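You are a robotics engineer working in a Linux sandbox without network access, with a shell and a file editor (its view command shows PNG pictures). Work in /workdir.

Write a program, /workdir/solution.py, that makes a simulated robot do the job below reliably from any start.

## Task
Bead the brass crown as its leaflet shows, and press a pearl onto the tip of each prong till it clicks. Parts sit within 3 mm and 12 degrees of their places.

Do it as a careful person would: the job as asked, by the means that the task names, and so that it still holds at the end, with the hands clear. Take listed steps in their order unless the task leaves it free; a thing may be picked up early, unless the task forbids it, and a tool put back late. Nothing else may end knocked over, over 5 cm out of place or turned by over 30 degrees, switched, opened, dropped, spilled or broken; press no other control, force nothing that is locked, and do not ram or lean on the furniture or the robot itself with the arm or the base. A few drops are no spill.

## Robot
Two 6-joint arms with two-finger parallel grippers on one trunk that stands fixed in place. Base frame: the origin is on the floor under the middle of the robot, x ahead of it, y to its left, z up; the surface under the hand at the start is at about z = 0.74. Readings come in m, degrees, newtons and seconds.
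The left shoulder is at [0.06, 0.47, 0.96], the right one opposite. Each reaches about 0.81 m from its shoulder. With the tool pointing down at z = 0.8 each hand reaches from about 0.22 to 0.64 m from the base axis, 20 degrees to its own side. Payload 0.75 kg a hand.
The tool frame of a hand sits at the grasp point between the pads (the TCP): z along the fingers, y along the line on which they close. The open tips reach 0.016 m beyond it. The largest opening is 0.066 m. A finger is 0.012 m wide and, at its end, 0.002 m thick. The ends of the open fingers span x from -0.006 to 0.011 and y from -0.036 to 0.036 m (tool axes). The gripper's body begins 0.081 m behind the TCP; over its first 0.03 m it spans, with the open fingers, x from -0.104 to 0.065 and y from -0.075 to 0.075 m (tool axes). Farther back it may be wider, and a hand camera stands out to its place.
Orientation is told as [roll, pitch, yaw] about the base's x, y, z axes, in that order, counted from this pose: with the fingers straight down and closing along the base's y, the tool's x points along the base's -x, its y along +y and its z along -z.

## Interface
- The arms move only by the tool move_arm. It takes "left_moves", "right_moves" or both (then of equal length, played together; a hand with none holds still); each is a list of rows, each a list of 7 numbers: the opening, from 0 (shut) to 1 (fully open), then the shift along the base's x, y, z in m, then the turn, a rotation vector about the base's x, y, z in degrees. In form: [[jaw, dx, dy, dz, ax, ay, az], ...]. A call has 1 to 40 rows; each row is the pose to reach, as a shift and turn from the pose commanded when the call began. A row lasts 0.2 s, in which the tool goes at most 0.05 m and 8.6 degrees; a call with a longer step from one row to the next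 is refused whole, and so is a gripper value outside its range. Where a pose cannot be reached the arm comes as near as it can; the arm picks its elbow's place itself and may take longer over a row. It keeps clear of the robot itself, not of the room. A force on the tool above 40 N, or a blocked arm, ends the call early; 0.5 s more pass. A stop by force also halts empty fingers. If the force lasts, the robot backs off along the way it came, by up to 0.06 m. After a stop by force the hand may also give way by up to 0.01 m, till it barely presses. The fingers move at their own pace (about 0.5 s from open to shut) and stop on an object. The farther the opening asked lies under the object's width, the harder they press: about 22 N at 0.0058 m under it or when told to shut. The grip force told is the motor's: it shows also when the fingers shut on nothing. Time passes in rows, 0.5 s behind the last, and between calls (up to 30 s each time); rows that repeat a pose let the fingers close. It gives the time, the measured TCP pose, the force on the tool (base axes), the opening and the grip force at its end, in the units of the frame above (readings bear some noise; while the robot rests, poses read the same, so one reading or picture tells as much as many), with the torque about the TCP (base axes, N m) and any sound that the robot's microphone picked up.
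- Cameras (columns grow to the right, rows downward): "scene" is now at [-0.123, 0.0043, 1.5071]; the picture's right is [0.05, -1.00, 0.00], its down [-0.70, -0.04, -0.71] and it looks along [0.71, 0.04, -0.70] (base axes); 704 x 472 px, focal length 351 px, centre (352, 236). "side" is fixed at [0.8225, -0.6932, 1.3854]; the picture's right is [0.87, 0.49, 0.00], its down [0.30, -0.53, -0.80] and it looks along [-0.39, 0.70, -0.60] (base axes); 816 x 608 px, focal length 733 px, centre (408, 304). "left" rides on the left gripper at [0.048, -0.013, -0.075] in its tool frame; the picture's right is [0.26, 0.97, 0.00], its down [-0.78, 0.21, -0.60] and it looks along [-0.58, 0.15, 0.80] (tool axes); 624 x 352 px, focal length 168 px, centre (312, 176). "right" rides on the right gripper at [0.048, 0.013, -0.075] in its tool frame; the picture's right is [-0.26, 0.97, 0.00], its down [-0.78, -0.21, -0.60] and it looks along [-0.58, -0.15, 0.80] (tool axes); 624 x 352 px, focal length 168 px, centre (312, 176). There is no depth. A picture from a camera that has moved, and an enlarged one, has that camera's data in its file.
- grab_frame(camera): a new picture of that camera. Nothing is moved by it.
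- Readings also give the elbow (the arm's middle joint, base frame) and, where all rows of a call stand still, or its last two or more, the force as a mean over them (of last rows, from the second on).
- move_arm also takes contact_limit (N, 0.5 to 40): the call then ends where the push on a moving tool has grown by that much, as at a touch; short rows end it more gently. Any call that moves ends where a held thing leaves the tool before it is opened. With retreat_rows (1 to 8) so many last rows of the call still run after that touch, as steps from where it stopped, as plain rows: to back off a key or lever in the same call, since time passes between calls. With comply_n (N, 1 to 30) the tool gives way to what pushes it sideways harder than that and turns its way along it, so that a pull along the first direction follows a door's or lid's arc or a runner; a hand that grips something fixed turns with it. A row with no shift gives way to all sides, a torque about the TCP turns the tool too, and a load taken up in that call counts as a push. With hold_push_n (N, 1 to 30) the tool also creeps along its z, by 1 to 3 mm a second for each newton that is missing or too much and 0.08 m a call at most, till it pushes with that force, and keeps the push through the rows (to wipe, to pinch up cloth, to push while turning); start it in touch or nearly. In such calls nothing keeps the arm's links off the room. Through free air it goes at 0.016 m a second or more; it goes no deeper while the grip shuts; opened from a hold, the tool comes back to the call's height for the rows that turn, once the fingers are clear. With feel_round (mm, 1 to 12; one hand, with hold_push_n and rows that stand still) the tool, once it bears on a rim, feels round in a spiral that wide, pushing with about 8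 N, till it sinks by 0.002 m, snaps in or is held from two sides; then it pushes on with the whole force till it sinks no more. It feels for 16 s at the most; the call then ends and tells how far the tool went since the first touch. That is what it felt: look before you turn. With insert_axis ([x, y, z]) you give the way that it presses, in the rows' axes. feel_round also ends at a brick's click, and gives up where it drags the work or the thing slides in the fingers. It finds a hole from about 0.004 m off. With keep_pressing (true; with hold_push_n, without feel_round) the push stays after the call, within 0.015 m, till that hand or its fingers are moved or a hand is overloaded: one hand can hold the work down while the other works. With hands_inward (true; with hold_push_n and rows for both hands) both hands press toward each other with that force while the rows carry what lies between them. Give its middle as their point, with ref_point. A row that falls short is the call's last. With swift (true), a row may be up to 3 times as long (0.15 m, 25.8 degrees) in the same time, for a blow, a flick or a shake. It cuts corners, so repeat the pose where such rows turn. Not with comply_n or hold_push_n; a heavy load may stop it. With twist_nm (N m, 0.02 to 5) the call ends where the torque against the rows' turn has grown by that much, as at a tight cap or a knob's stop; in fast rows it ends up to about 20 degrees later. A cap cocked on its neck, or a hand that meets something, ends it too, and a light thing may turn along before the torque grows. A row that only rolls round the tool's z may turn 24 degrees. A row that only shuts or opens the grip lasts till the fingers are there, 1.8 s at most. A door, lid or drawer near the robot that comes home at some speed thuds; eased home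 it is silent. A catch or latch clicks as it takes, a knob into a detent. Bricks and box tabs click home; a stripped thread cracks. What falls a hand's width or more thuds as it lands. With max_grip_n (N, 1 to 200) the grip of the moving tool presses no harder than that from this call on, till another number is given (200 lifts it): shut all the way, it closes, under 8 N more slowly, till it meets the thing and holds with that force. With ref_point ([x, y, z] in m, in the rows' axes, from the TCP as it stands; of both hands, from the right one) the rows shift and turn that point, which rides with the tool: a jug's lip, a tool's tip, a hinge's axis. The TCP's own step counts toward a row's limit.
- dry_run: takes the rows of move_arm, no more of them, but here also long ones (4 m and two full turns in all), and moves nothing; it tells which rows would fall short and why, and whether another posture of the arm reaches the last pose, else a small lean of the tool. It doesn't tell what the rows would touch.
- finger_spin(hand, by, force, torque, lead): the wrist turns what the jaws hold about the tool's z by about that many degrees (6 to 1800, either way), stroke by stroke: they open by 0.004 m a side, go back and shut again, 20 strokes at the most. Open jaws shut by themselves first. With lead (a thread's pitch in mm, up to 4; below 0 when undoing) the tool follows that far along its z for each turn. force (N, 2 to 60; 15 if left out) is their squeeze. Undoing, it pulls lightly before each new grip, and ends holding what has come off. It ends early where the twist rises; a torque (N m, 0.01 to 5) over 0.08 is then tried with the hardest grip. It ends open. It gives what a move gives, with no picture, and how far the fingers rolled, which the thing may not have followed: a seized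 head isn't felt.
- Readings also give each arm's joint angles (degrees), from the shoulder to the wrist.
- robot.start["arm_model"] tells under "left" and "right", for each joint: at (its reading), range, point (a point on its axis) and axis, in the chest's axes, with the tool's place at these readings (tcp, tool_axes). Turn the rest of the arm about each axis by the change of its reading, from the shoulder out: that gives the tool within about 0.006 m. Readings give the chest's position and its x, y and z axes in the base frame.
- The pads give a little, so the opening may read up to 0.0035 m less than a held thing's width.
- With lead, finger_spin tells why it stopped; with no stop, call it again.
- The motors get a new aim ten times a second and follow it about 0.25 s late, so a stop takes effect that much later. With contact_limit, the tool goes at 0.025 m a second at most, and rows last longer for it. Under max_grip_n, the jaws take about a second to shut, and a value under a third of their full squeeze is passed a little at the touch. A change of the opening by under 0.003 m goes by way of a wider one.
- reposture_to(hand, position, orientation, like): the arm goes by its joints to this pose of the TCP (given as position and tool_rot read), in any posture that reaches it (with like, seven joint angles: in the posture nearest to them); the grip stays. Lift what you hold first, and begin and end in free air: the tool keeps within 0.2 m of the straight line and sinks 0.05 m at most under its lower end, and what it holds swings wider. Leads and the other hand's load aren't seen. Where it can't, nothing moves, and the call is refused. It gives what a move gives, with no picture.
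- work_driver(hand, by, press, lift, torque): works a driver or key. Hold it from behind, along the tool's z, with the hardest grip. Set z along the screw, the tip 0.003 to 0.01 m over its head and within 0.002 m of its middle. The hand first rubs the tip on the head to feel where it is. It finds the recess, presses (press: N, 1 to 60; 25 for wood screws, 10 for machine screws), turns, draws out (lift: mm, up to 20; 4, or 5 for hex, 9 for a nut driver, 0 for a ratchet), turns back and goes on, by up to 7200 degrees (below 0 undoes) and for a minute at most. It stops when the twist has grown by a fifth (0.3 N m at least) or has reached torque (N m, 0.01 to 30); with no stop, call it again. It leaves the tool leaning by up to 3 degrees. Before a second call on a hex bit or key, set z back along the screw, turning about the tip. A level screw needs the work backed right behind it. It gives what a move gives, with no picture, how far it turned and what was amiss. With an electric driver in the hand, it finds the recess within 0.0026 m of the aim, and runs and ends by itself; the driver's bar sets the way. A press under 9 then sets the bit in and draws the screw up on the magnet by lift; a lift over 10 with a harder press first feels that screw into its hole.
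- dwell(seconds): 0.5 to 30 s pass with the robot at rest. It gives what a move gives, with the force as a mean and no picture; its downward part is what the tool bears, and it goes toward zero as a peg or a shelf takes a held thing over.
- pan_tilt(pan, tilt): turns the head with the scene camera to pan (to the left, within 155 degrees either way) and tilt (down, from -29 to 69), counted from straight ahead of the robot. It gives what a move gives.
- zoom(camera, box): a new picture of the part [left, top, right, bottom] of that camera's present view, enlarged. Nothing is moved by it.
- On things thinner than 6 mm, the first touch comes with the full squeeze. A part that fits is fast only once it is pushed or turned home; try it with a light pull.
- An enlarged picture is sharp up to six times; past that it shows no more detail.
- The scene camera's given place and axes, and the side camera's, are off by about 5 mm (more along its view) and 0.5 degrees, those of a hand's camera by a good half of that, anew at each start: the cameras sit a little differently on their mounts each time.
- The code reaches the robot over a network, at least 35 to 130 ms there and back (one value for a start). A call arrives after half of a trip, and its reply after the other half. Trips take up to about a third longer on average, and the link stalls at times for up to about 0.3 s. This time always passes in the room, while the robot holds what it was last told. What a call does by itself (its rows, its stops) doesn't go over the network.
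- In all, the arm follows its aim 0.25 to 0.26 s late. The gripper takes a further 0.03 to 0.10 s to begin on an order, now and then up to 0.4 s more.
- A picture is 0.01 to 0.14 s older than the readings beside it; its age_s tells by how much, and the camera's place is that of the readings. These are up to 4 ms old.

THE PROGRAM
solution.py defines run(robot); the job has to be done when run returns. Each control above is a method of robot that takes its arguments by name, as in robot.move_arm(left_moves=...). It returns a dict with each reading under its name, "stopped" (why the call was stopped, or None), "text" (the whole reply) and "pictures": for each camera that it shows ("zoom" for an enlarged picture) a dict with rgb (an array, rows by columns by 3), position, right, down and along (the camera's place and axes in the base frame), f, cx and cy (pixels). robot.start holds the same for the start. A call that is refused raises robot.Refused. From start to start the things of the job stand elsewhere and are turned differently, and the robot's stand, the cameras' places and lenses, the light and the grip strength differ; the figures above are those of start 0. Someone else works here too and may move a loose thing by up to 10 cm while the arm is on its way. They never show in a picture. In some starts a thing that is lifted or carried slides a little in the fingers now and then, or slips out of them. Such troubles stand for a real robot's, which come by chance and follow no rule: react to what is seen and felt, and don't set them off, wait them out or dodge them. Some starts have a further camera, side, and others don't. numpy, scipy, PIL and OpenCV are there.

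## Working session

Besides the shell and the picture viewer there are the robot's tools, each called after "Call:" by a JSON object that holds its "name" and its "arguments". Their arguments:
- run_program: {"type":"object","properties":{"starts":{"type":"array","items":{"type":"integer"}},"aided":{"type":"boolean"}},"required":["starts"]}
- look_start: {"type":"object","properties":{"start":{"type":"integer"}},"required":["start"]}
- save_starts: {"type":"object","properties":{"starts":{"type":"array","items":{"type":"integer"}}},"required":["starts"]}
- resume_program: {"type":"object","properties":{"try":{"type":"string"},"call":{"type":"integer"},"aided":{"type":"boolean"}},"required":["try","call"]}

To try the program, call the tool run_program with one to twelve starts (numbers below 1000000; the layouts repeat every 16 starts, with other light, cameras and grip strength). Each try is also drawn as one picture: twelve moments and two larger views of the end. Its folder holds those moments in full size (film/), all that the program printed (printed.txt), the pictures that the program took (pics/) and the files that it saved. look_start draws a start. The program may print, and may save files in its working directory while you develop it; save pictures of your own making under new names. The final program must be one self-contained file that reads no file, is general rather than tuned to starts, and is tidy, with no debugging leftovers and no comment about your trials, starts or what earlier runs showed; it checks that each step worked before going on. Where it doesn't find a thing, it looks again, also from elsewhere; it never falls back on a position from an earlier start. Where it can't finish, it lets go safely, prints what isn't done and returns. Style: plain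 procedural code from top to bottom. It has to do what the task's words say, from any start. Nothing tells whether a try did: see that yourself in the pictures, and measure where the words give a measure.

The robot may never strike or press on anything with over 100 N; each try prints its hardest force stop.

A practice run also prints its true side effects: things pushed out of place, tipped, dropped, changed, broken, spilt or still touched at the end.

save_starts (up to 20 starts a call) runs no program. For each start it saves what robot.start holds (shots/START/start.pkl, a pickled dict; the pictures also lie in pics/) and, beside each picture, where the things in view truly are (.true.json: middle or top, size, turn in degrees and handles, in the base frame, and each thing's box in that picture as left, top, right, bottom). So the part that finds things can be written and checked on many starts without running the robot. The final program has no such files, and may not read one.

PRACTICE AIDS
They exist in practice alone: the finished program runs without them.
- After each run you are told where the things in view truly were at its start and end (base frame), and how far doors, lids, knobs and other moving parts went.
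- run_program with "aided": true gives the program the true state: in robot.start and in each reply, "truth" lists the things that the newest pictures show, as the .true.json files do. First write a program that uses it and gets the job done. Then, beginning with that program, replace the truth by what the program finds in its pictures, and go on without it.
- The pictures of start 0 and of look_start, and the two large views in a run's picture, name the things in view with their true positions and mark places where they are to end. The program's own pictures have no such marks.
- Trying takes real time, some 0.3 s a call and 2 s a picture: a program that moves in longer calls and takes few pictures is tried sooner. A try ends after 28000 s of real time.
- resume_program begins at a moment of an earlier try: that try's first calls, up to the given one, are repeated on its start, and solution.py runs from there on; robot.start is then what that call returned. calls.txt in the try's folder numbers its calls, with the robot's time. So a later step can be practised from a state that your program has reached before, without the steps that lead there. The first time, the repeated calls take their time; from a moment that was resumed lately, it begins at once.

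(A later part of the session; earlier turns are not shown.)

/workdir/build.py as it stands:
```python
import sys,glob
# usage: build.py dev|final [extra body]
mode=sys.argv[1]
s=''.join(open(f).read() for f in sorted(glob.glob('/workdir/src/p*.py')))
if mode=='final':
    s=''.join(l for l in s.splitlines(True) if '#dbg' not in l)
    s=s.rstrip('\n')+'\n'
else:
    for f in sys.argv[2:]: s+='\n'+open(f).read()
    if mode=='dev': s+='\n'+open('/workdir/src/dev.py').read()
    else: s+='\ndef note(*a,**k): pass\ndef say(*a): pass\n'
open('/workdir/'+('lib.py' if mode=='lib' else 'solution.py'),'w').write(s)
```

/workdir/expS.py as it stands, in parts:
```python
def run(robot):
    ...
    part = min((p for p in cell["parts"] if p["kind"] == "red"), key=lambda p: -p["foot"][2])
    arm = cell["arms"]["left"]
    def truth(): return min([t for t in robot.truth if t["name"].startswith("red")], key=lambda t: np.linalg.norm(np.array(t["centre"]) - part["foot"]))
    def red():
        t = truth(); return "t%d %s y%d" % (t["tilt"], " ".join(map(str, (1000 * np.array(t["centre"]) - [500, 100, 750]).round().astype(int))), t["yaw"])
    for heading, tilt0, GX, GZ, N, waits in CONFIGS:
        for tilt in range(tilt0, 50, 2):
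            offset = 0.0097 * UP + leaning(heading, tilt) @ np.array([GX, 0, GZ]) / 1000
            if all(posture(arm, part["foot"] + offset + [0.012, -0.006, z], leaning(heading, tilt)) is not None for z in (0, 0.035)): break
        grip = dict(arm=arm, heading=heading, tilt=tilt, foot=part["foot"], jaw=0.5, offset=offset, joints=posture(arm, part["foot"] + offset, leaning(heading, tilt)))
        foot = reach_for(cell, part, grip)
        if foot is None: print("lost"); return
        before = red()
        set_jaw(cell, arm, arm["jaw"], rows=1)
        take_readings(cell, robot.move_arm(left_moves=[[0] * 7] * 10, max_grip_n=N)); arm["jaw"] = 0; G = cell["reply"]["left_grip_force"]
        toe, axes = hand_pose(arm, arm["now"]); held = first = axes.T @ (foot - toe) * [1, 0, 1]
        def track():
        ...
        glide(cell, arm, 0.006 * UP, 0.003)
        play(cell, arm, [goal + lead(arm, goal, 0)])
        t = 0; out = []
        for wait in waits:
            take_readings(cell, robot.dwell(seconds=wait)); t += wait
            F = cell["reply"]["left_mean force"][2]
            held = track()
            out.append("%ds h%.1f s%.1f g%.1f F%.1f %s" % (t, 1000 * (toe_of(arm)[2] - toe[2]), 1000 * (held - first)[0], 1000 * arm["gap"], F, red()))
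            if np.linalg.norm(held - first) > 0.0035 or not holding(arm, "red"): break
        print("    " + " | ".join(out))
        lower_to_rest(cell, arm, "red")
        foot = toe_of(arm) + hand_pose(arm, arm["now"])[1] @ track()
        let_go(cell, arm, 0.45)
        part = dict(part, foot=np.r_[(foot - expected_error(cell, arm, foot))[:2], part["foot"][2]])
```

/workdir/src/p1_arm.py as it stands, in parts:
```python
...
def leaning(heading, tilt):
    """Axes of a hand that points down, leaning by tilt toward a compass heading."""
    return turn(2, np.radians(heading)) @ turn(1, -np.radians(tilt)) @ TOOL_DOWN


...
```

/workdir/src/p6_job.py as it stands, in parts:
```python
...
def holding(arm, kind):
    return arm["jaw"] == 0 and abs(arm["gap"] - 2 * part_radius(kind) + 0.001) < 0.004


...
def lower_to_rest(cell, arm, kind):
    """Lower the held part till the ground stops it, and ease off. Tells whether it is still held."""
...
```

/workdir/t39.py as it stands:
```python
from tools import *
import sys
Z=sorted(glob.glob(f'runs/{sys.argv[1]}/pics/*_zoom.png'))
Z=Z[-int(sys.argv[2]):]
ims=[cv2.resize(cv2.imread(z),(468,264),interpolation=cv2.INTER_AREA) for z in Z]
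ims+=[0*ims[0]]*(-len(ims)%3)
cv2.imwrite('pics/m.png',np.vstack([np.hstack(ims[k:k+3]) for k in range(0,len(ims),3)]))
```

Call:
{"name": "run_program", "arguments": {"starts": [48,64], "aided": true}}

```text
start 48: the program ran to its end; ended at 175 s after 94 calls; force stops 0; side effects: none; picture: runs/051_start48/film.png
truly, at the start (base frame, m): blue crown bead middle [0.414, 0.231, 0.747], turned -51.0 degrees; green crown bead middle [0.465, 0.237, 0.747], turned 153.0 degrees; red crown bead middle [0.388, 0.153, 0.749], turned 123.0 degrees; green crown bead middle [0.602, 0.353, 0.747], turned 108.0 degrees; red crown bead middle [0.435, -0.115, 0.749], turned -16.0 degrees; yellow crown bead middle [0.458, 0.307, 0.745], turned -120.0 degrees; red crown bead middle [0.578, 0.165, 0.756], turned 47.0 degrees; green crown bead middle [0.661, 0.337, 0.747], turned 171.0 degrees; blue crown bead middle [0.457, 0.076, 0.747], turned 129.0 degrees; pearl middle [0.61, -0.303, 0.753], turned -147.0 degrees; pearl middle [0.528, -0.3, 0.753], turned 169.0 degrees; pearl middle [0.426, -0.294, 0.747], turned 79.0 degrees; pearl middle [0.654, -0.236, 0.753], turned -150.0 degrees; pearl middle [0.438, -0.249, 0.747], turned -5.0 degrees; pearl middle [0.427, -0.159, 0.747], turned 171.0 degrees; pearl middle [0.416, -0.381, 0.747], turned 136.0 degrees
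truly, at the end (base frame, m): blue crown bead middle [0.414, 0.231, 0.747], turned -51.0 degrees; green crown bead middle [0.465, 0.237, 0.747], turned 153.0 degrees; red crown bead middle [0.388, 0.153, 0.749], turned 123.0 degrees; green crown bead middle [0.602, 0.353, 0.747], turned 108.0 degrees; red crown bead middle [0.435, -0.115, 0.749], turned -16.0 degrees; yellow crown bead middle [0.458, 0.307, 0.745], turned -120.0 degrees; red crown bead middle [0.562, 0.169, 0.756], turned 41.0 degrees; green crown bead middle [0.661, 0.337, 0.747], turned 171.0 degrees; blue crown bead middle [0.457, 0.076, 0.747], turned 129.0 degrees; pearl middle [0.61, -0.303, 0.753], turned -147.0 degrees; pearl middle [0.528, -0.3, 0.753], turned 169.0 degrees; pearl middle [0.426, -0.294, 0.747], turned 79.0 degrees; pearl middle [0.654, -0.236, 0.753], turned -150.0 degrees; pearl middle [0.438, -0.249, 0.747], turned -5.0 degrees; pearl middle [0.427, -0.159, 0.747], turned 171.0 degrees; pearl middle [0.416, -0.381, 0.747], turned 136.0 degrees
h-27 t8 gx6.0 gz3.5 N200: at [6.6 3.6] gap 17.5/30 shift 0.5 t1 78 65 6 y47 -> t1 78 66 6 y46
    2s h2.0 s2.5 g17.9 F-4.4 t1 74 69 6 y46 | 8s h3.1 s3.7 g17.5 F-3.4 t1 73 69 6 y44
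h-63 t12 gx6.0 gz3.5 N200: at [5.9 4. ] gap 18.2/30 shift -1.3 t3 64 68 5 y59 -> t4 64 67 7 y55
    2s h1.5 s1.5 g17.3 F0.1 t3 62 70 6 y42 | 8s h2.4 s2.3 g17.3 F-2.3 t3 61 70 6 y43 | 20s h3.8 s2.4 g17.3 F-3.9 t3 62 70 7 y43 | 40s h5.0 s2.5 g17.3 F-3.0 t3 62 70 8 y43
lost
wall 521 cpu 22

start 64: the program ran to its end; ended at 357 s after 188 calls; force stops 0; side effects: none; picture: runs/051_start64/film.png
truly, at the start (base frame, m): blue crown bead middle [0.414, 0.231, 0.747], turned -51.0 degrees; green crown bead middle [0.465, 0.237, 0.747], turned 153.0 degrees; red crown bead middle [0.388, 0.153, 0.749], turned 123.0 degrees; green crown bead middle [0.602, 0.353, 0.747], turned 108.0 degrees; red crown bead middle [0.435, -0.115, 0.749], turned -16.0 degrees; yellow crown bead middle [0.458, 0.307, 0.745], turned -120.0 degrees; red crown bead middle [0.578, 0.165, 0.755], turned 47.0 degrees; green crown bead middle [0.661, 0.337, 0.747], turned 171.0 degrees; blue crown bead middle [0.457, 0.076, 0.747], turned 129.0 degrees; pearl middle [0.61, -0.303, 0.753], turned -147.0 degrees; pearl middle [0.528, -0.3, 0.753], turned 169.0 degrees; pearl middle [0.426, -0.294, 0.747], turned 79.0 degrees; pearl middle [0.654, -0.236, 0.753], turned -150.0 degrees; pearl middle [0.438, -0.249, 0.747], turned -5.0 degrees; pearl middle [0.427, -0.159, 0.747], turned 171.0 degrees; pearl middle [0.416, -0.381, 0.747], turned 136.0 degrees
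truly, at the end (base frame, m): blue crown bead middle [0.414, 0.231, 0.747], turned -51.0 degrees; green crown bead middle [0.462, 0.237, 0.747], turned 154.0 degrees; red crown bead middle [0.388, 0.153, 0.749], turned 123.0 degrees; green crown bead middle [0.602, 0.353, 0.747], turned 108.0 degrees; red crown bead middle [0.435, -0.115, 0.749], turned -16.0 degrees; yellow crown bead middle [0.458, 0.307, 0.745], turned -120.0 degrees; red crown bead middle [0.564, 0.19, 0.756], turned 50.0 degrees; green crown bead middle [0.661, 0.337, 0.747], turned 171.0 degrees; blue crown bead middle [0.457, 0.076, 0.747], turned 129.0 degrees; pearl middle [0.61, -0.303, 0.753], turned -147.0 degrees; pearl middle [0.528, -0.3, 0.753], turned 169.0 degrees; pearl middle [0.426, -0.294, 0.747], turned 79.0 degrees; pearl middle [0.654, -0.236, 0.753], turned -150.0 degrees; pearl middle [0.438, -0.249, 0.747], turned -5.0 degrees; pearl middle [0.427, -0.159, 0.747], turned 171.0 degrees; pearl middle [0.416, -0.381, 0.747], turned 136.0 degrees
h-27 t8 gx6.0 gz3.5 N200: at [5.4 0.7] gap 18.1/24 shift 1.0 t1 78 65 5 y47 -> t1 77 66 5 y46
    2s h2.3 s2.0 g17.9 F-3.8 t0 73 68 6 y45 | 8s h3.2 s4.3 g18.0 F-2.9 t3 70 69 6 y50
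h-63 t6 gx6.0 gz3.5 N200: at [9.  6.6] gap 17.9/23 shift -0.5 t1 59 77 6 y54 -> t1 57 76 6 y46
    2s h4.3 s2.4 g17.9 F-3.4 t2 56 76 6 y45 | 8s h5.8 s2.7 g18.0 F-2.2 t3 56 77 6 y45 | 20s h7.4 s3.7 g17.9 F-1.0 t5 57 77 6 y45
h9 t4 gx6.0 gz3.5 N200: at [8.1 4.6] gap 18.1/23 shift -0.4 t4 65 76 6 y56 -> t3 65 77 6 y55
    2s h2.8 s0.5 g17.6 F-3.5 t0 64 78 6 y44 | 8s h3.8 s1.6 g17.9 F-2.6 t0 64 78 6 y44 | 20s h5.7 s1.9 g17.4 F-2.1 t2 65 78 6 y47 | 40s h8.0 s3.1 g17.4 F-1.1 t3 65 78 6 y46
h-27 t4 gx6.0 gz3.5 N14: at [5.1 2.3] gap 18.1/13 shift 0.7 t1 66 77 6 y46 -> t1 66 77 6 y45
    2s h2.8 s2.1 g18.1 F-3.2 t1 62 79 6 y45 | 8s h4.0 s3.4 g18.1 F-2.6 t1 62 79 6 y45
h-63 t6 gx6.0 gz7.0 N200: at [6.8 6.8] gap 17.9/23 shift -0.3 t0 61 79 6 y52 -> t0 61 80 6 y46
    2s h2.0 s2.9 g17.9 F-3.6 t1 58 83 6 y46
h-27 t4 gx6.0 gz2.5 N200: at [6.4 3.1] gap 17.5/23 shift -1.5 t3 60 91 5 y58 -> t1 62 90 6 y46
    2s h1.7 s0.3 g17.6 F-4.1 t1 60 92 6 y45 | 8s h2.6 s1.1 g17.2 F-3.7 t1 60 92 6 y46 | 20s h4.6 s2.0 g17.2 F-2.9 t1 60 92 6 y46 | 40s h12.6 s2.8 g0.0 F-0.9 t0 64 90 5 y50
wall 1006 cpu 28
```

```bash
cd /workdir && sed -i 's/> 0.0035 or not holding/> 0.0045 or not holding/' expS.py && cat > st.py <<'E'
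START=None
W=(2,6,12,20,20,30,30,30,30,30,30,30,30)
CONFIGS=[(-99,4,5,6,200,W),(-99,4,5,6,200,W),(-99,4,5,6,200,W)]
E
python3 - <<'E'
s=open('/workdir/expS.py').read()
s=s.replace('''or not holding(arm, "red"): break''','''or not holding(arm, "red") or (t > 60 and F > -0.3): break''')
s=s.replace('''        lower_to_rest(cell, arm, "red")''','''        if t > 60 and F > -0.3: print("FREE"); return
        lower_to_rest(cell, arm, "red")''')
open('/workdir/expS.py','w').write(s)
E
python3 build.py dev expcommon.py st.py expS.py
```

```text
(no output)
```

Call:
{"name": "run_program", "arguments": {"starts": [48,64], "aided": true}}

```text
start 48: the program ran to its end; ended at 202 s after 93 calls; force stops 0; side effects: none; picture: runs/052_start48/film.png
truly, at the start (base frame, m): blue crown bead middle [0.414, 0.231, 0.747], turned -51.0 degrees; green crown bead middle [0.465, 0.237, 0.747], turned 153.0 degrees; red crown bead middle [0.388, 0.153, 0.749], turned 123.0 degrees; green crown bead middle [0.602, 0.353, 0.747], turned 108.0 degrees; red crown bead middle [0.435, -0.115, 0.749], turned -16.0 degrees; yellow crown bead middle [0.458, 0.307, 0.745], turned -120.0 degrees; red crown bead middle [0.578, 0.165, 0.756], turned 47.0 degrees; green crown bead middle [0.661, 0.337, 0.747], turned 171.0 degrees; blue crown bead middle [0.457, 0.076, 0.747], turned 129.0 degrees; pearl middle [0.61, -0.303, 0.753], turned -147.0 degrees; pearl middle [0.528, -0.3, 0.753], turned 169.0 degrees; pearl middle [0.426, -0.294, 0.747], turned 79.0 degrees; pearl middle [0.654, -0.236, 0.753], turned -150.0 degrees; pearl middle [0.438, -0.249, 0.747], turned -5.0 degrees; pearl middle [0.427, -0.159, 0.747], turned 171.0 degrees; pearl middle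 [0.416, -0.381, 0.747], turned 136.0 degrees
truly, at the end (base frame, m): blue crown bead middle [0.414, 0.231, 0.747], turned -51.0 degrees; green crown bead middle [0.465, 0.237, 0.747], turned 153.0 degrees; red crown bead middle [0.388, 0.153, 0.749], turned 123.0 degrees; green crown bead middle [0.602, 0.353, 0.747], turned 108.0 degrees; red crown bead middle [0.435, -0.115, 0.749], turned -16.0 degrees; yellow crown bead middle [0.458, 0.307, 0.745], turned -120.0 degrees; red crown bead middle [0.581, 0.214, 0.756], turned 54.0 degrees; green crown bead middle [0.661, 0.341, 0.747], turned 170.0 degrees; blue crown bead middle [0.457, 0.076, 0.747], turned 129.0 degrees; pearl middle [0.61, -0.303, 0.753], turned -147.0 degrees; pearl middle [0.528, -0.3, 0.753], turned 169.0 degrees; pearl middle [0.426, -0.294, 0.747], turned 79.0 degrees; pearl middle [0.654, -0.236, 0.753], turned -150.0 degrees; pearl middle [0.438, -0.249, 0.747], turned -5.0 degrees; pearl middle [0.427, -0.159, 0.747], turned 171.0 degrees; pearl middle [0.416, -0.381, 0.747], turned 136.0 degrees
h-99 t24 gx5.0 gz6.0 N200: at [6.6 6.6] gap 17.5/30 shift 0.3 t1 78 65 6 y47 -> t0 78 66 6 y46
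    2s h0.7 s0.6 g17.5 F-3.4 t1 76 69 6 y46 | 8s h1.6 s1.5 g17.7 F-2.8 t3 77 70 6 y46 | 20s h3.3 s2.5 g17.7 F-2.7 t6 77 70 7 y46 | 40s h5.4 s1.0 g15.2 F-2.2 t4 79 79 6 y57 | 60s h8.2 s-1.3 g0.0 F-0.2 t2 80 87 6 y54
h-99 t26 gx5.0 gz6.0 N200: at [5.6 5.8] gap 17.8/30 shift 0.2 t2 80 87 6 y54 -> t1 80 87 6 y49
    2s h0.9 s0.6 g17.8 F-2.6 t2 77 90 6 y47 | 8s h2.6 s2.1 g17.5 F-1.9 t4 78 90 6 y47 | 20s h5.1 s5.5 g17.5 F-3.0 t5 79 94 6 y49
h-99 t16 gx5.0 gz6.0 N200: at [5.9 7.6] gap 17.4/30 shift 0.2 t1 80 106 6 y54 -> t1 80 106 6 y46
    2s h1.2 s1.5 g17.8 F-3.5 t2 78 110 6 y46 | 8s h4.6 s4.3 g17.8 F-2.8 t5 79 110 6 y45
wall 635 cpu 20

start 64: the program ran to its end; ended at 170 s after 89 calls; force stops 0; side effects: none; picture: runs/052_start64/film.png
truly, at the start (base frame, m): blue crown bead middle [0.414, 0.231, 0.747], turned -51.0 degrees; green crown bead middle [0.465, 0.237, 0.747], turned 153.0 degrees; red crown bead middle [0.388, 0.153, 0.749], turned 123.0 degrees; green crown bead middle [0.602, 0.353, 0.747], turned 108.0 degrees; red crown bead middle [0.435, -0.115, 0.749], turned -16.0 degrees; yellow crown bead middle [0.458, 0.307, 0.745], turned -120.0 degrees; red crown bead middle [0.578, 0.165, 0.755], turned 47.0 degrees; green crown bead middle [0.661, 0.337, 0.747], turned 171.0 degrees; blue crown bead middle [0.457, 0.076, 0.747], turned 129.0 degrees; pearl middle [0.61, -0.303, 0.753], turned -147.0 degrees; pearl middle [0.528, -0.3, 0.753], turned 169.0 degrees; pearl middle [0.426, -0.294, 0.747], turned 79.0 degrees; pearl middle [0.654, -0.236, 0.753], turned -150.0 degrees; pearl middle [0.438, -0.249, 0.747], turned -5.0 degrees; pearl middle [0.427, -0.159, 0.747], turned 171.0 degrees; pearl middle [0.416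, -0.381, 0.747], turned 136.0 degrees
truly, at the end (base frame, m): blue crown bead middle [0.414, 0.231, 0.747], turned -51.0 degrees; green crown bead middle [0.465, 0.237, 0.747], turned 153.0 degrees; red crown bead middle [0.388, 0.153, 0.749], turned 123.0 degrees; green crown bead middle [0.602, 0.353, 0.747], turned 108.0 degrees; red crown bead middle [0.435, -0.115, 0.749], turned -16.0 degrees; yellow crown bead middle [0.458, 0.307, 0.745], turned -120.0 degrees; red crown bead middle [0.585, 0.205, 0.756], turned 46.0 degrees; green crown bead middle [0.661, 0.337, 0.747], turned 171.0 degrees; blue crown bead middle [0.457, 0.076, 0.747], turned 129.0 degrees; pearl middle [0.61, -0.303, 0.753], turned -147.0 degrees; pearl middle [0.528, -0.3, 0.753], turned 169.0 degrees; pearl middle [0.426, -0.294, 0.747], turned 79.0 degrees; pearl middle [0.654, -0.236, 0.753], turned -150.0 degrees; pearl middle [0.438, -0.249, 0.747], turned -5.0 degrees; pearl middle [0.427, -0.159, 0.747], turned 171.0 degrees; pearl middle [0.416, -0.381, 0.747], turned 136.0 degrees
h-99 t24 gx5.0 gz6.0 N200: at [6.5 6.6] gap 17.6/23 shift 0.2 t1 78 65 5 y47 -> t0 78 65 6 y46
    2s h0.9 s0.5 g17.7 F-3.3 t2 75 68 6 y46 | 8s h2.3 s1.7 g17.7 F-2.8 t4 76 70 7 y46 | 20s h5.1 s0.9 g0.0 F-2.8 t2 79 84 5 y56
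h-99 t16 gx5.0 gz6.0 N200: at [6.1 7.8] gap 17.9/23 shift 0.2 t1 79 84 5 y55 -> t1 79 85 6 y45
    2s h1.4 s1.2 g18.3 F-4.3 t1 77 88 6 y45 | 8s h2.2 s2.5 g18.0 F-3.8 t1 77 89 6 y45 | 20s h4.9 s2.9 g0.1 F-2.6 t1 82 103 5 y64
h-99 t6 gx5.0 gz6.0 N200: at [4.7 4.4] gap 17.7/23 shift -0.5 t2 82 104 6 y59 -> t1 82 103 6 y45
    2s h3.0 s2.3 g17.8 F-3.5 t1 81 105 6 y45 | 8s h4.8 s4.0 g17.8 F-3.2 t1 81 106 6 y45
wall 550 cpu 20
```

```bash
cd /workdir && for r in 020 022 024 026 027 028 029 030 031 032 033 035 036 038 039 040 041 042; do f=runs/${r}_start0; echo "== $r: $(awk '/^def run\(robot\)/{c++} c==2' $f/solution.py | grep -o 'neigh[a-z]*\|rim\|sway\|twist\|finger_spin\|lever\|max_grip_n\|dwell\|TRAY_PINS' | sort | uniq -c | tr -s ' \n' ' ') $(wc -l < $f/say.txt)"; done; grep -l "TRAY_PINS" exp*.py
```

```text
== 020:  4 max_grip_n  7
== 022:  4 max_grip_n  23
== 024:  4 max_grip_n  25
== 026:  1 max_grip_n  7
== 027:  1 max_grip_n  21
== 028:  1 max_grip_n 7 twist  33
== 029:  28
== 030:  5 twist  19
== 031:  27
== 032:  20
== 033:  24
== 035:  1 TRAY_PINS  12
== 036:  66
== 038:  1 TRAY_PINS 2 dwell 9 twist  12
== 039:  1 TRAY_PINS 5 twist  12
== 040:  1 TRAY_PINS 2 dwell  13
== 041:  1 TRAY_PINS 2 dwell  13
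== 042:  1 TRAY_PINS 2 dwell 9 twist  9
expK.py
expM.py
expN.py
expO.py
expR.py
```

```bash
cd /workdir && cat expK.py | cut -c1-200; cut -c1-130 runs/035_start0/say.txt; echo; cut -c1-160 runs/040_start0/say.txt;  cut -c1-160 runs/041_start0/say.txt
```

```text
def run(robot):
    global grip_offset
    cell = fresh(robot) if START is None else restore(robot, START)
    part = min((p for p in cell["parts"] if p["kind"] == "red"), key=lambda p: -p["foot"][2])
    pins = [middle + axes @ pin - part["foot"] for name, (axes, middle) in cell["trays"].items() for pin in TRAY_PINS[name]]
    pin = min(pins, key=np.linalg.norm) * [1, 1, 0]
    arm = cell["arms"]["left"]
    def grip_offset(kind, heading, tilt): return 0.0097 * UP + leaning(heading, tilt) @ np.array([GX, 0, GZ])
    b = bearing(arm, part["foot"])
    heading = b + (np.degrees(np.arctan2(pin[1], pin[0])) - b) % 180 - 90
    easy = np.cross(UP, unit(pin))
    angles = [s[1] for s in SCRIPT if s[0] == "roll"] + [0]
    for tilt in range(4, 40, 2):
        grip = dict(arm=arm, heading=heading, tilt=tilt, foot=part["foot"], jaw=0.5, joints=posture(arm, part["foot"] + grip_offset(0, heading, tilt), leaning(heading, tilt)))
        if all(posture(arm, part["foot"] + [0.01, -0.005, 0], spin(np.radians(a) * easy) @ leaning(heading, tilt)) is not None for a in (min(angles), max(angles))): break
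    say("pin", pin, part["kind"], part["foot"], grip["tilt"], grip["heading"])
    foot = reach_for(cell, part, grip)
    set_jaw(cell, arm, 0, rows=4)
    toe, axes = hand_pose(arm, arm["now"])
    st = dict(held=axes.T @ (foot + 0.0097 * UP - toe) * [1, 0, 1], angle=0, bead=0)
    def report(tag):
        r = cell["reply"]
        T, A = hand_pose(arm, arm["now"])
        view = snap(cell, arm["name"], T + A @ st["held"], 0.022)
        R = spin(np.radians(st["bead"]) * easy)
        (_, f), share = fit_part(view, "red", (R, T + A @ st["held"] - 0.0097 * R[:, 2]), (4, 1.5, 0.6, 0.25))
        st["held"] = A.T @ (f + 0.0097 * R[:, 2] - T)
        t = min([t for t in robot.truth if t["name"].startswith("red")], key=lambda t: np.linalg.norm(np.array(t["centre"]) - toe))
        low = min((T + A @ [0, s * (arm["gap"] / 2 + 0.0015), 0])[2] for s in (1, -1)) - foot[2]
        say(tag, "tilt", t["tilt"], t["centre"], "yaw %d" % t["yaw"], "held", st["held"], "%.2f" % share, "gap %.1f low %.1f" % (1000 * arm["gap"], 1000 * low), "Fz %.1f" % r["left_force"][2], "T %.2f
    report("grip")
    for s in SCRIPT:
        T, A = hand_pose(arm, arm["now"])
        centre = T + A @ st["held"]
        R = spin(np.radians(st["bead"]) * easy)
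        if s[0] == "roll":
            pivot = centre + R @ (s[3] * unit(pin) - 0.0077 * UP) if arm["jaw"] == 0 else centre
            path = [posture(arm, pivot + r @ (T - pivot), r @ A) for r in [spin(np.radians(x) * easy) for x in np.linspace(0, s[1] - st["angle"], int(abs(s[1] - st["angle"]) / 3) + 2)]]
            play(cell, arm, [q + lead(arm, q, np.sign(q - p) * (np.abs(q - p) > 0.02)) + pushing(arm, q, -s[2] * UP) for p, q in zip(path, path[1:])])
            if arm["jaw"] == 0: st["bead"] += s[1] - st["angle"]
            st["angle"] = s[1]
        elif s[0] == "open":
            set_jaw(cell, arm, 0.40, rows=3)
        elif s[0] == "regrip":
            settle(cell, arm, centre + A @ np.array([s[1], 0, s[2]]), hand_directions(arm), (0.001, 0.001, 0.001), tries=4)
            T, A = hand_pose(arm, arm["now"]); st["held"] = A.T @ (centre - T)
            set_jaw(cell, arm, 0, rows=4)
        elif s[0] == "lift":
            glide(cell, arm, s[1] * UP, 0.003)
        report(" ".join(map(str, s[:2])))
        if arm["gap"] < 0.01: return
    snap(cell, "left", toe_of(arm), 0.09)
   0 pin [-1.6 -4.5 -0.0] red [577.5 159.8 746.0] 16 -19.3027
   2 see red [5.3 1.1 -34.6]
   4 see red [-0.5 0.6 -22.0]
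   6 see red [0.7 -2.0 0.7]
   8 before grip [-0.6 0.1 0.5]
  10 grip tilt 0 [0.579, 0.164, 0.755] yaw 52 held [-8.9 0.1 -6.3] 0.51 gap 18.2 low 0.8 Fz 0.3 T 0.15
  12 roll 22 tilt 20 [0.578, 0.162, 0.756] yaw 52 held [-7.1 -0.1 -5.2] 0.53 gap 17.7 low 0.5 Fz 5.5 T -0.33
  14 open tilt 6 [0.578, 0.162, 0.756] yaw 54 held [-6.0 -1.4 -4.1] 0.33 gap 25.9 low 0.1 Fz -0.7 T 0.04
  20 regrip 0.007 tilt 4 [0.578, 0.163, 0.756] yaw 54 held [-3.1 -0.6 -7.4] 0.32 gap 18.5 low 1.1 Fz -1.7 T -0.08
  22 lift 0.008 tilt 8 [0.574, 0.165, 0.756] yaw 53 held [-5.7 -0.5 -4.7] 0.32 gap 18.6 low 1.5 Fz -1.8 T -0.14
  24 lift 0.008 tilt 15 [0.571, 0.168, 0.757] yaw 56 held [-4.6 -0.1 -4.7] 0.38 gap 18.2 low 1.6 Fz -3.1 T -0.13
  26 lift -0.012 tilt 22 [0.574, 0.166, 0.757] yaw 52 held [-2.9 -0.2 -6.8] 0.55 gap 17.4 low 0.4 Fz 12.1 T 0.08

   0 pin [-1.6 -4.5 -0.0] [577.5 159.8 746.0] -9.7017 [1.4 -18.0 6.0]
   2 see red [7.7 1.9 -33.4]
   4 see red [-0.0 -0.1 -21.6]
   6 see red [0.9 -1.5 0.4]
   7 before grip [0.1 0.3 0.3]
  14 open tilt 2 [0.588, 0.169, 0.756] yaw 49 gap 0.0623 [-7.4 -34.5 5.6]
  16 squeeze tilt 1 [0.588, 0.172, 0.756] yaw 49 gap 0.0000 [-8.9 -35.2 3.2]
  18 dwell tilt 1 [0.588, 0.172, 0.756] yaw 49 gap 0.0000 [-8.2 -34.7 4.9]
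  20 open tilt 2 [0.588, 0.172, 0.756] yaw 49 gap 0.0565 [-7.6 -33.6 5.1]
  22 squeeze tilt 2 [0.588, 0.172, 0.756] yaw 49 gap 0.0000 [-8.3 -32.9 2.9]
  24 open tilt 2 [0.589, 0.17, 0.756] yaw 49 gap 0.0559 [-6.6 -31.3 5.2]
  26 squeeze tilt 2 [0.589, 0.17, 0.756] yaw 50 gap 0.0000 [-7.7 -31.1 3.3]
  29 end tilt 2 [0.591, 0.171, 0.756] yaw 51 gap 0.0594 [-9.1 -31.9 26.6]
   0 pin [-1.6 -4.5 -0.0] [577.5 159.8 746.0] -1.7017 [1.4 -18.0 6.0]
   2 see red [8.7 1.9 -32.8]
   4 see red [0.4 -0.4 -21.9]
   6 see red [-0.5 -0.7 -0.3]
   7 before grip [0.1 -0.1 -0.1]
  12 open tilt 5 [0.579, 0.165, 0.756] yaw 47 gap 0.0630 [-4.2 -20.0 2.4]
  14 squeeze tilt 25 [0.578, 0.146, 0.756] yaw 48 gap 0.0194 [-1.6 -18.3 5.5]
  16 dwell tilt 17 [0.578, 0.146, 0.757] yaw 43 gap 0.0184 [-2.1 -18.6 5.6]
  18 open tilt 17 [0.578, 0.146, 0.756] yaw 42 gap 0.0565 [-2.9 -18.2 3.6]
  20 squeeze tilt 14 [0.579, 0.146, 0.756] yaw 44 gap 0.0186 [-2.5 -18.3 3.7]
  22 open tilt 15 [0.58, 0.146, 0.757] yaw 43 gap 0.0566 [-3.3 -17.9 1.9]
  24 squeeze tilt 15 [0.58, 0.146, 0.756] yaw 39 gap 0.0183 [-2.8 -17.7 1.8]
  27 end tilt 13 [0.58, 0.146, 0.756] yaw 40 gap 0.0595 [-3.5 -17.5 23.5]
```

```bash
cd /workdir && cat > st.py <<'E'
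START=None
W=(2,6,12,10,10,10,10,20,20,30,30,30,30)
CONFIGS=[(-85,4,7.5,7.5,14,W)]*4
E
python3 - <<'E'
s=open('/workdir/expS.py').read()
s=s.replace('''or (t > 60 and F > -0.3): break''','''or (t > 60 and F > -0.3) or truth()["tilt"] > 14: break''')
s=s.replace('[0.012, -0.006, z], leaning(heading, tilt)) is not None for z in (0, 0.035)','[0.008, -0.004, z], leaning(heading, tilt)) is not None for z in (0, 0.035)')
open('/workdir/expS.py','w').write(s)
E
python3 build.py dev expcommon.py st.py expS.py
```

```text
(no output)
```

Call:
{"name": "run_program", "arguments": {"starts": [48,64], "aided": true}}

```text
start 48: the program ran to its end; ended at 241 s after 73 calls; force stops 0; side effects: crown red is still touched; picture: runs/053_start48/film.png
truly, at the start (base frame, m): blue crown bead middle [0.414, 0.231, 0.747], turned -51.0 degrees; green crown bead middle [0.465, 0.237, 0.747], turned 153.0 degrees; red crown bead middle [0.388, 0.153, 0.749], turned 123.0 degrees; green crown bead middle [0.602, 0.353, 0.747], turned 108.0 degrees; red crown bead middle [0.435, -0.115, 0.749], turned -16.0 degrees; yellow crown bead middle [0.458, 0.307, 0.745], turned -120.0 degrees; red crown bead middle [0.578, 0.165, 0.756], turned 47.0 degrees; green crown bead middle [0.661, 0.337, 0.747], turned 171.0 degrees; blue crown bead middle [0.457, 0.076, 0.747], turned 129.0 degrees; pearl middle [0.61, -0.303, 0.753], turned -147.0 degrees; pearl middle [0.528, -0.3, 0.753], turned 169.0 degrees; pearl middle [0.426, -0.294, 0.747], turned 79.0 degrees; pearl middle [0.654, -0.236, 0.753], turned -150.0 degrees; pearl middle [0.438, -0.249, 0.747], turned -5.0 degrees; pearl middle [0.427, -0.159, 0.747], turned 171.0 degrees; pearl middle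 [0.416, -0.381, 0.747], turned 136.0 degrees
truly, at the end (base frame, m): blue crown bead middle [0.414, 0.231, 0.747], turned -51.0 degrees; green crown bead middle [0.465, 0.237, 0.747], turned 153.0 degrees; red crown bead middle [0.388, 0.153, 0.749], turned 123.0 degrees; green crown bead middle [0.602, 0.353, 0.747], turned 108.0 degrees; red crown bead middle [0.435, -0.115, 0.749], turned -16.0 degrees; yellow crown bead middle [0.458, 0.307, 0.745], turned -120.0 degrees; red crown bead middle [0.574, 0.184, 0.76], turned 58.0 degrees; green crown bead middle [0.661, 0.337, 0.747], turned 171.0 degrees; blue crown bead middle [0.457, 0.076, 0.747], turned 129.0 degrees; pearl middle [0.61, -0.303, 0.753], turned -147.0 degrees; pearl middle [0.528, -0.3, 0.753], turned 169.0 degrees; pearl middle [0.426, -0.294, 0.747], turned 79.0 degrees; pearl middle [0.654, -0.236, 0.753], turned -150.0 degrees; pearl middle [0.438, -0.249, 0.747], turned -5.0 degrees; pearl middle [0.427, -0.159, 0.747], turned 171.0 degrees; pearl middle [0.416, -0.381, 0.747], turned 136.0 degrees
h-85 t12 gx7.5 gz7.5 N14: at [6.4 7.4] gap 17.9/13 shift 1.1 t2 78 65 6 y47 -> t2 77 67 6 y58
    2s h0.4 s2.3 g18.2 F-0.1 t2 75 73 6 y58 | 8s h1.7 s3.2 g17.9 F-0.2 t1 74 73 6 y58 | 20s h6.8 s3.6 g0.1 F-3.0 t0 75 84 5 y63
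h-85 t8 gx7.5 gz7.5 N14: at [8.9 7.8] gap 18.1/15 shift 0.4 t2 75 84 5 y64 -> t1 75 84 6 y59
    2s h5.1 s2.3 g17.8 F-3.7 t1 75 84 6 y58 | 8s h5.1 s2.3 g17.8 F-2.8 t0 74 84 6 y58 | 20s h5.6 s2.4 g17.8 F-2.4 t0 74 84 6 y58 | 30s h6.1 s2.3 g17.8 F-2.0 t0 74 85 7 y58 | 40s h6.6 s2.4 g17.8 F-1.5 t0 74 85 7 y58 | 50s h7.1 s2.3 g17.8 F-1.1 t0 74 85 8 y58 | 60s h7.8 s2.4 g17.8 F-0.9 t1 74 84 8 y58 | 80s h8.4 s2.3 g17.8 F-0.6 t1 74 84 9 y58 | 100s h8.7 s2.4 g17.8 F-0.4 t1 74 84 9 y58 | 130s h9.0 s2.3 g17.8 F-0.2 t1 74 84 10 y58
FREE
wall 618 cpu 23

start 64: the program ran to its end; ended at 271 s after 96 calls; force stops 0; side effects: crown red is still touched; picture: runs/053_start64/film.png
truly, at the start (base frame, m): blue crown bead middle [0.414, 0.231, 0.747], turned -51.0 degrees; green crown bead middle [0.465, 0.237, 0.747], turned 153.0 degrees; red crown bead middle [0.388, 0.153, 0.749], turned 123.0 degrees; green crown bead middle [0.602, 0.353, 0.747], turned 108.0 degrees; red crown bead middle [0.435, -0.115, 0.749], turned -16.0 degrees; yellow crown bead middle [0.458, 0.307, 0.745], turned -120.0 degrees; red crown bead middle [0.578, 0.165, 0.755], turned 47.0 degrees; green crown bead middle [0.661, 0.337, 0.747], turned 171.0 degrees; blue crown bead middle [0.457, 0.076, 0.747], turned 129.0 degrees; pearl middle [0.61, -0.303, 0.753], turned -147.0 degrees; pearl middle [0.528, -0.3, 0.753], turned 169.0 degrees; pearl middle [0.426, -0.294, 0.747], turned 79.0 degrees; pearl middle [0.654, -0.236, 0.753], turned -150.0 degrees; pearl middle [0.438, -0.249, 0.747], turned -5.0 degrees; pearl middle [0.427, -0.159, 0.747], turned 171.0 degrees; pearl middle [0.416, -0.381, 0.747], turned 136.0 degrees
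truly, at the end (base frame, m): blue crown bead middle [0.414, 0.231, 0.747], turned -51.0 degrees; green crown bead middle [0.465, 0.237, 0.747], turned 153.0 degrees; red crown bead middle [0.388, 0.153, 0.749], turned 123.0 degrees; green crown bead middle [0.602, 0.353, 0.747], turned 108.0 degrees; red crown bead middle [0.435, -0.115, 0.749], turned -16.0 degrees; yellow crown bead middle [0.457, 0.307, 0.745], turned -119.0 degrees; red crown bead middle [0.568, 0.198, 0.761], turned 59.0 degrees; green crown bead middle [0.661, 0.337, 0.747], turned 171.0 degrees; blue crown bead middle [0.457, 0.076, 0.747], turned 129.0 degrees; pearl middle [0.61, -0.303, 0.753], turned -147.0 degrees; pearl middle [0.528, -0.3, 0.753], turned 169.0 degrees; pearl middle [0.426, -0.294, 0.747], turned 79.0 degrees; pearl middle [0.654, -0.236, 0.753], turned -150.0 degrees; pearl middle [0.438, -0.249, 0.747], turned -5.0 degrees; pearl middle [0.427, -0.159, 0.747], turned 171.0 degrees; pearl middle [0.416, -0.381, 0.747], turned 136.0 degrees
h-85 t10 gx7.5 gz7.5 N14: at [8.4 7.9] gap 18.3/13 shift 1.7 t2 78 65 6 y47 -> t2 78 68 6 y59
    2s h0.2 s1.4 g18.0 F-0.5 t2 75 72 6 y60 | 8s h0.9 s4.1 g18.3 F-0.3 t1 75 75 6 y60
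h-85 t10 gx7.5 gz7.5 N14: at [6.7 7.6] gap 17.9/13 shift 0.5 t1 74 84 6 y61 -> t1 76 85 6 y59
    2s h3.0 s2.2 g17.9 F-3.3 t1 73 88 6 y59 | 8s h3.9 s3.6 g17.9 F-2.7 t1 74 89 6 y59
h-85 t4 gx7.5 gz7.5 N14: at [8.3 6. ] gap 17.8/12 shift -0.2 t1 67 99 5 y59 -> t0 68 98 6 y59
    2s h3.3 s1.3 g17.9 F-3.4 t1 66 99 6 y59 | 8s h4.8 s2.0 g18.0 F-2.3 t1 66 98 6 y59 | 20s h5.9 s1.2 g17.7 F-1.7 t1 66 98 8 y59 | 30s h6.6 s1.0 g17.7 F-1.4 t1 67 98 9 y59 | 40s h7.1 s0.9 g17.7 F-0.9 t1 67 98 9 y59 | 50s h7.5 s1.1 g17.7 F-0.7 t1 67 98 10 y59 | 60s h7.8 s0.9 g17.7 F-0.7 t1 67 98 10 y59 | 80s h8.1 s1.1 g17.7 F-0.4 t1 67 98 10 y59 | 100s h8.2 s1.0 g17.7 F-0.3 t1 67 98 11 y59 | 130s h8.4 s0.9 g17.7 F-0.2 t1 68 98 11 y59
FREE
wall 714 cpu 25
```

```bash
cd /workdir && python3 t39.py 053_start48 12 && cp pics/m.png pics/a.png && python3 t39.py 053_start64 12 && python3 -c "
import cv2,numpy as np
a=cv2.imread('pics/a.png');b=cv2.imread('pics/m.png')
cv2.imwrite('pics/m.png',np.vstack([a[:264],a[-264:],b[:264],b[-264:]]))"
```

```text
(no output)
```

View /workdir/pics/m.png

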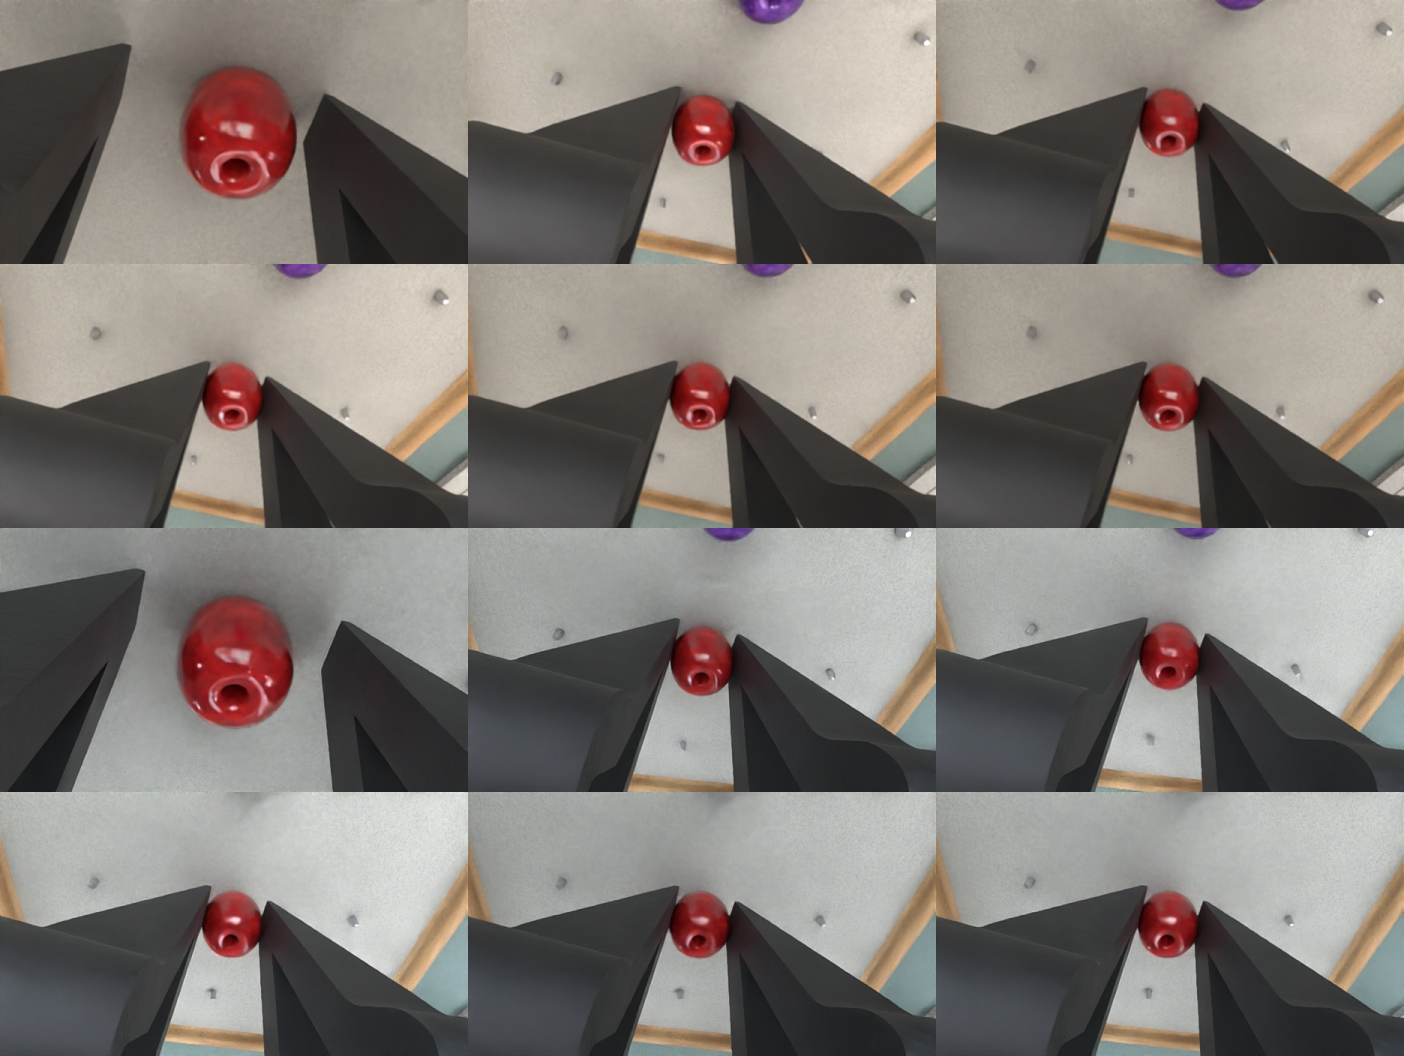

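```bash
cd /workdir && tail -2 runs/053_start48/calls.txt | cut -c1-200; cat > solution.py <<'E'
def run(robot):
    for k in range(3):
        r = robot.zoom(camera="left", box=[200, 130, 420, 254])
        r = robot.move_arm(left_moves=[[0, 0, 0, 0.003 * j, 0, 0, 0] for j in (1, 2, 3, 3)])
        r = robot.dwell(seconds=5)
        print(r["left_position"], r["left_mean force"], r["left_finger_gap"])
    r = robot.zoom(camera="left", box=[200, 130, 420, 254])
E
```

```text
72 241.0 s dwell
73 241.0 s zoom
```

Call:
{"name": "resume_program", "arguments": {"try": "053_start48", "call": 73, "aided": true}}

```text
start 48: the program ran to its end; ended at 262 s after 10 calls; force stops 0; side effects: crown red is still touched; picture: runs/054_start48/film.png
truly, at the start (base frame, m): blue crown bead middle [0.414, 0.231, 0.747], turned -51.0 degrees; green crown bead middle [0.465, 0.237, 0.747], turned 153.0 degrees; red crown bead middle [0.388, 0.153, 0.749], turned 123.0 degrees; green crown bead middle [0.602, 0.353, 0.747], turned 108.0 degrees; red crown bead middle [0.435, -0.115, 0.749], turned -16.0 degrees; yellow crown bead middle [0.458, 0.307, 0.745], turned -120.0 degrees; red crown bead middle [0.578, 0.165, 0.756], turned 47.0 degrees; green crown bead middle [0.661, 0.337, 0.747], turned 171.0 degrees; blue crown bead middle [0.457, 0.076, 0.747], turned 129.0 degrees; pearl middle [0.61, -0.303, 0.753], turned -147.0 degrees; pearl middle [0.528, -0.3, 0.753], turned 169.0 degrees; pearl middle [0.426, -0.294, 0.747], turned 79.0 degrees; pearl middle [0.654, -0.236, 0.753], turned -150.0 degrees; pearl middle [0.438, -0.249, 0.747], turned -5.0 degrees; pearl middle [0.427, -0.159, 0.747], turned 171.0 degrees; pearl middle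 [0.416, -0.381, 0.747], turned 136.0 degrees
truly, at the end (base frame, m): blue crown bead middle [0.414, 0.231, 0.747], turned -51.0 degrees; green crown bead middle [0.465, 0.237, 0.747], turned 153.0 degrees; red crown bead middle [0.388, 0.153, 0.749], turned 123.0 degrees; green crown bead middle [0.602, 0.353, 0.747], turned 108.0 degrees; red crown bead middle [0.435, -0.115, 0.749], turned -16.0 degrees; yellow crown bead middle [0.458, 0.307, 0.745], turned -120.0 degrees; red crown bead middle [0.571, 0.19, 0.773], turned 58.0 degrees; green crown bead middle [0.661, 0.337, 0.747], turned 171.0 degrees; blue crown bead middle [0.457, 0.076, 0.747], turned 129.0 degrees; pearl middle [0.61, -0.303, 0.753], turned -147.0 degrees; pearl middle [0.528, -0.3, 0.753], turned 169.0 degrees; pearl middle [0.426, -0.294, 0.747], turned 79.0 degrees; pearl middle [0.654, -0.236, 0.753], turned -150.0 degrees; pearl middle [0.438, -0.249, 0.747], turned -5.0 degrees; pearl middle [0.427, -0.159, 0.747], turned 171.0 degrees; pearl middle [0.416, -0.381, 0.747], turned 136.0 degrees
[0.5731, 0.1868, 0.7737] [-3.34, 1.67, -3.83] 0.0176
[0.572, 0.187, 0.7776] [3.24, -1.59, -6.42] 0.0176
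[0.572, 0.1872, 0.7865] [11.22, -5.79, -6.76] 0.0176
```

```bash
cd /workdir && python3 t39.py 054_start48 4
```

```text
(no output)
```

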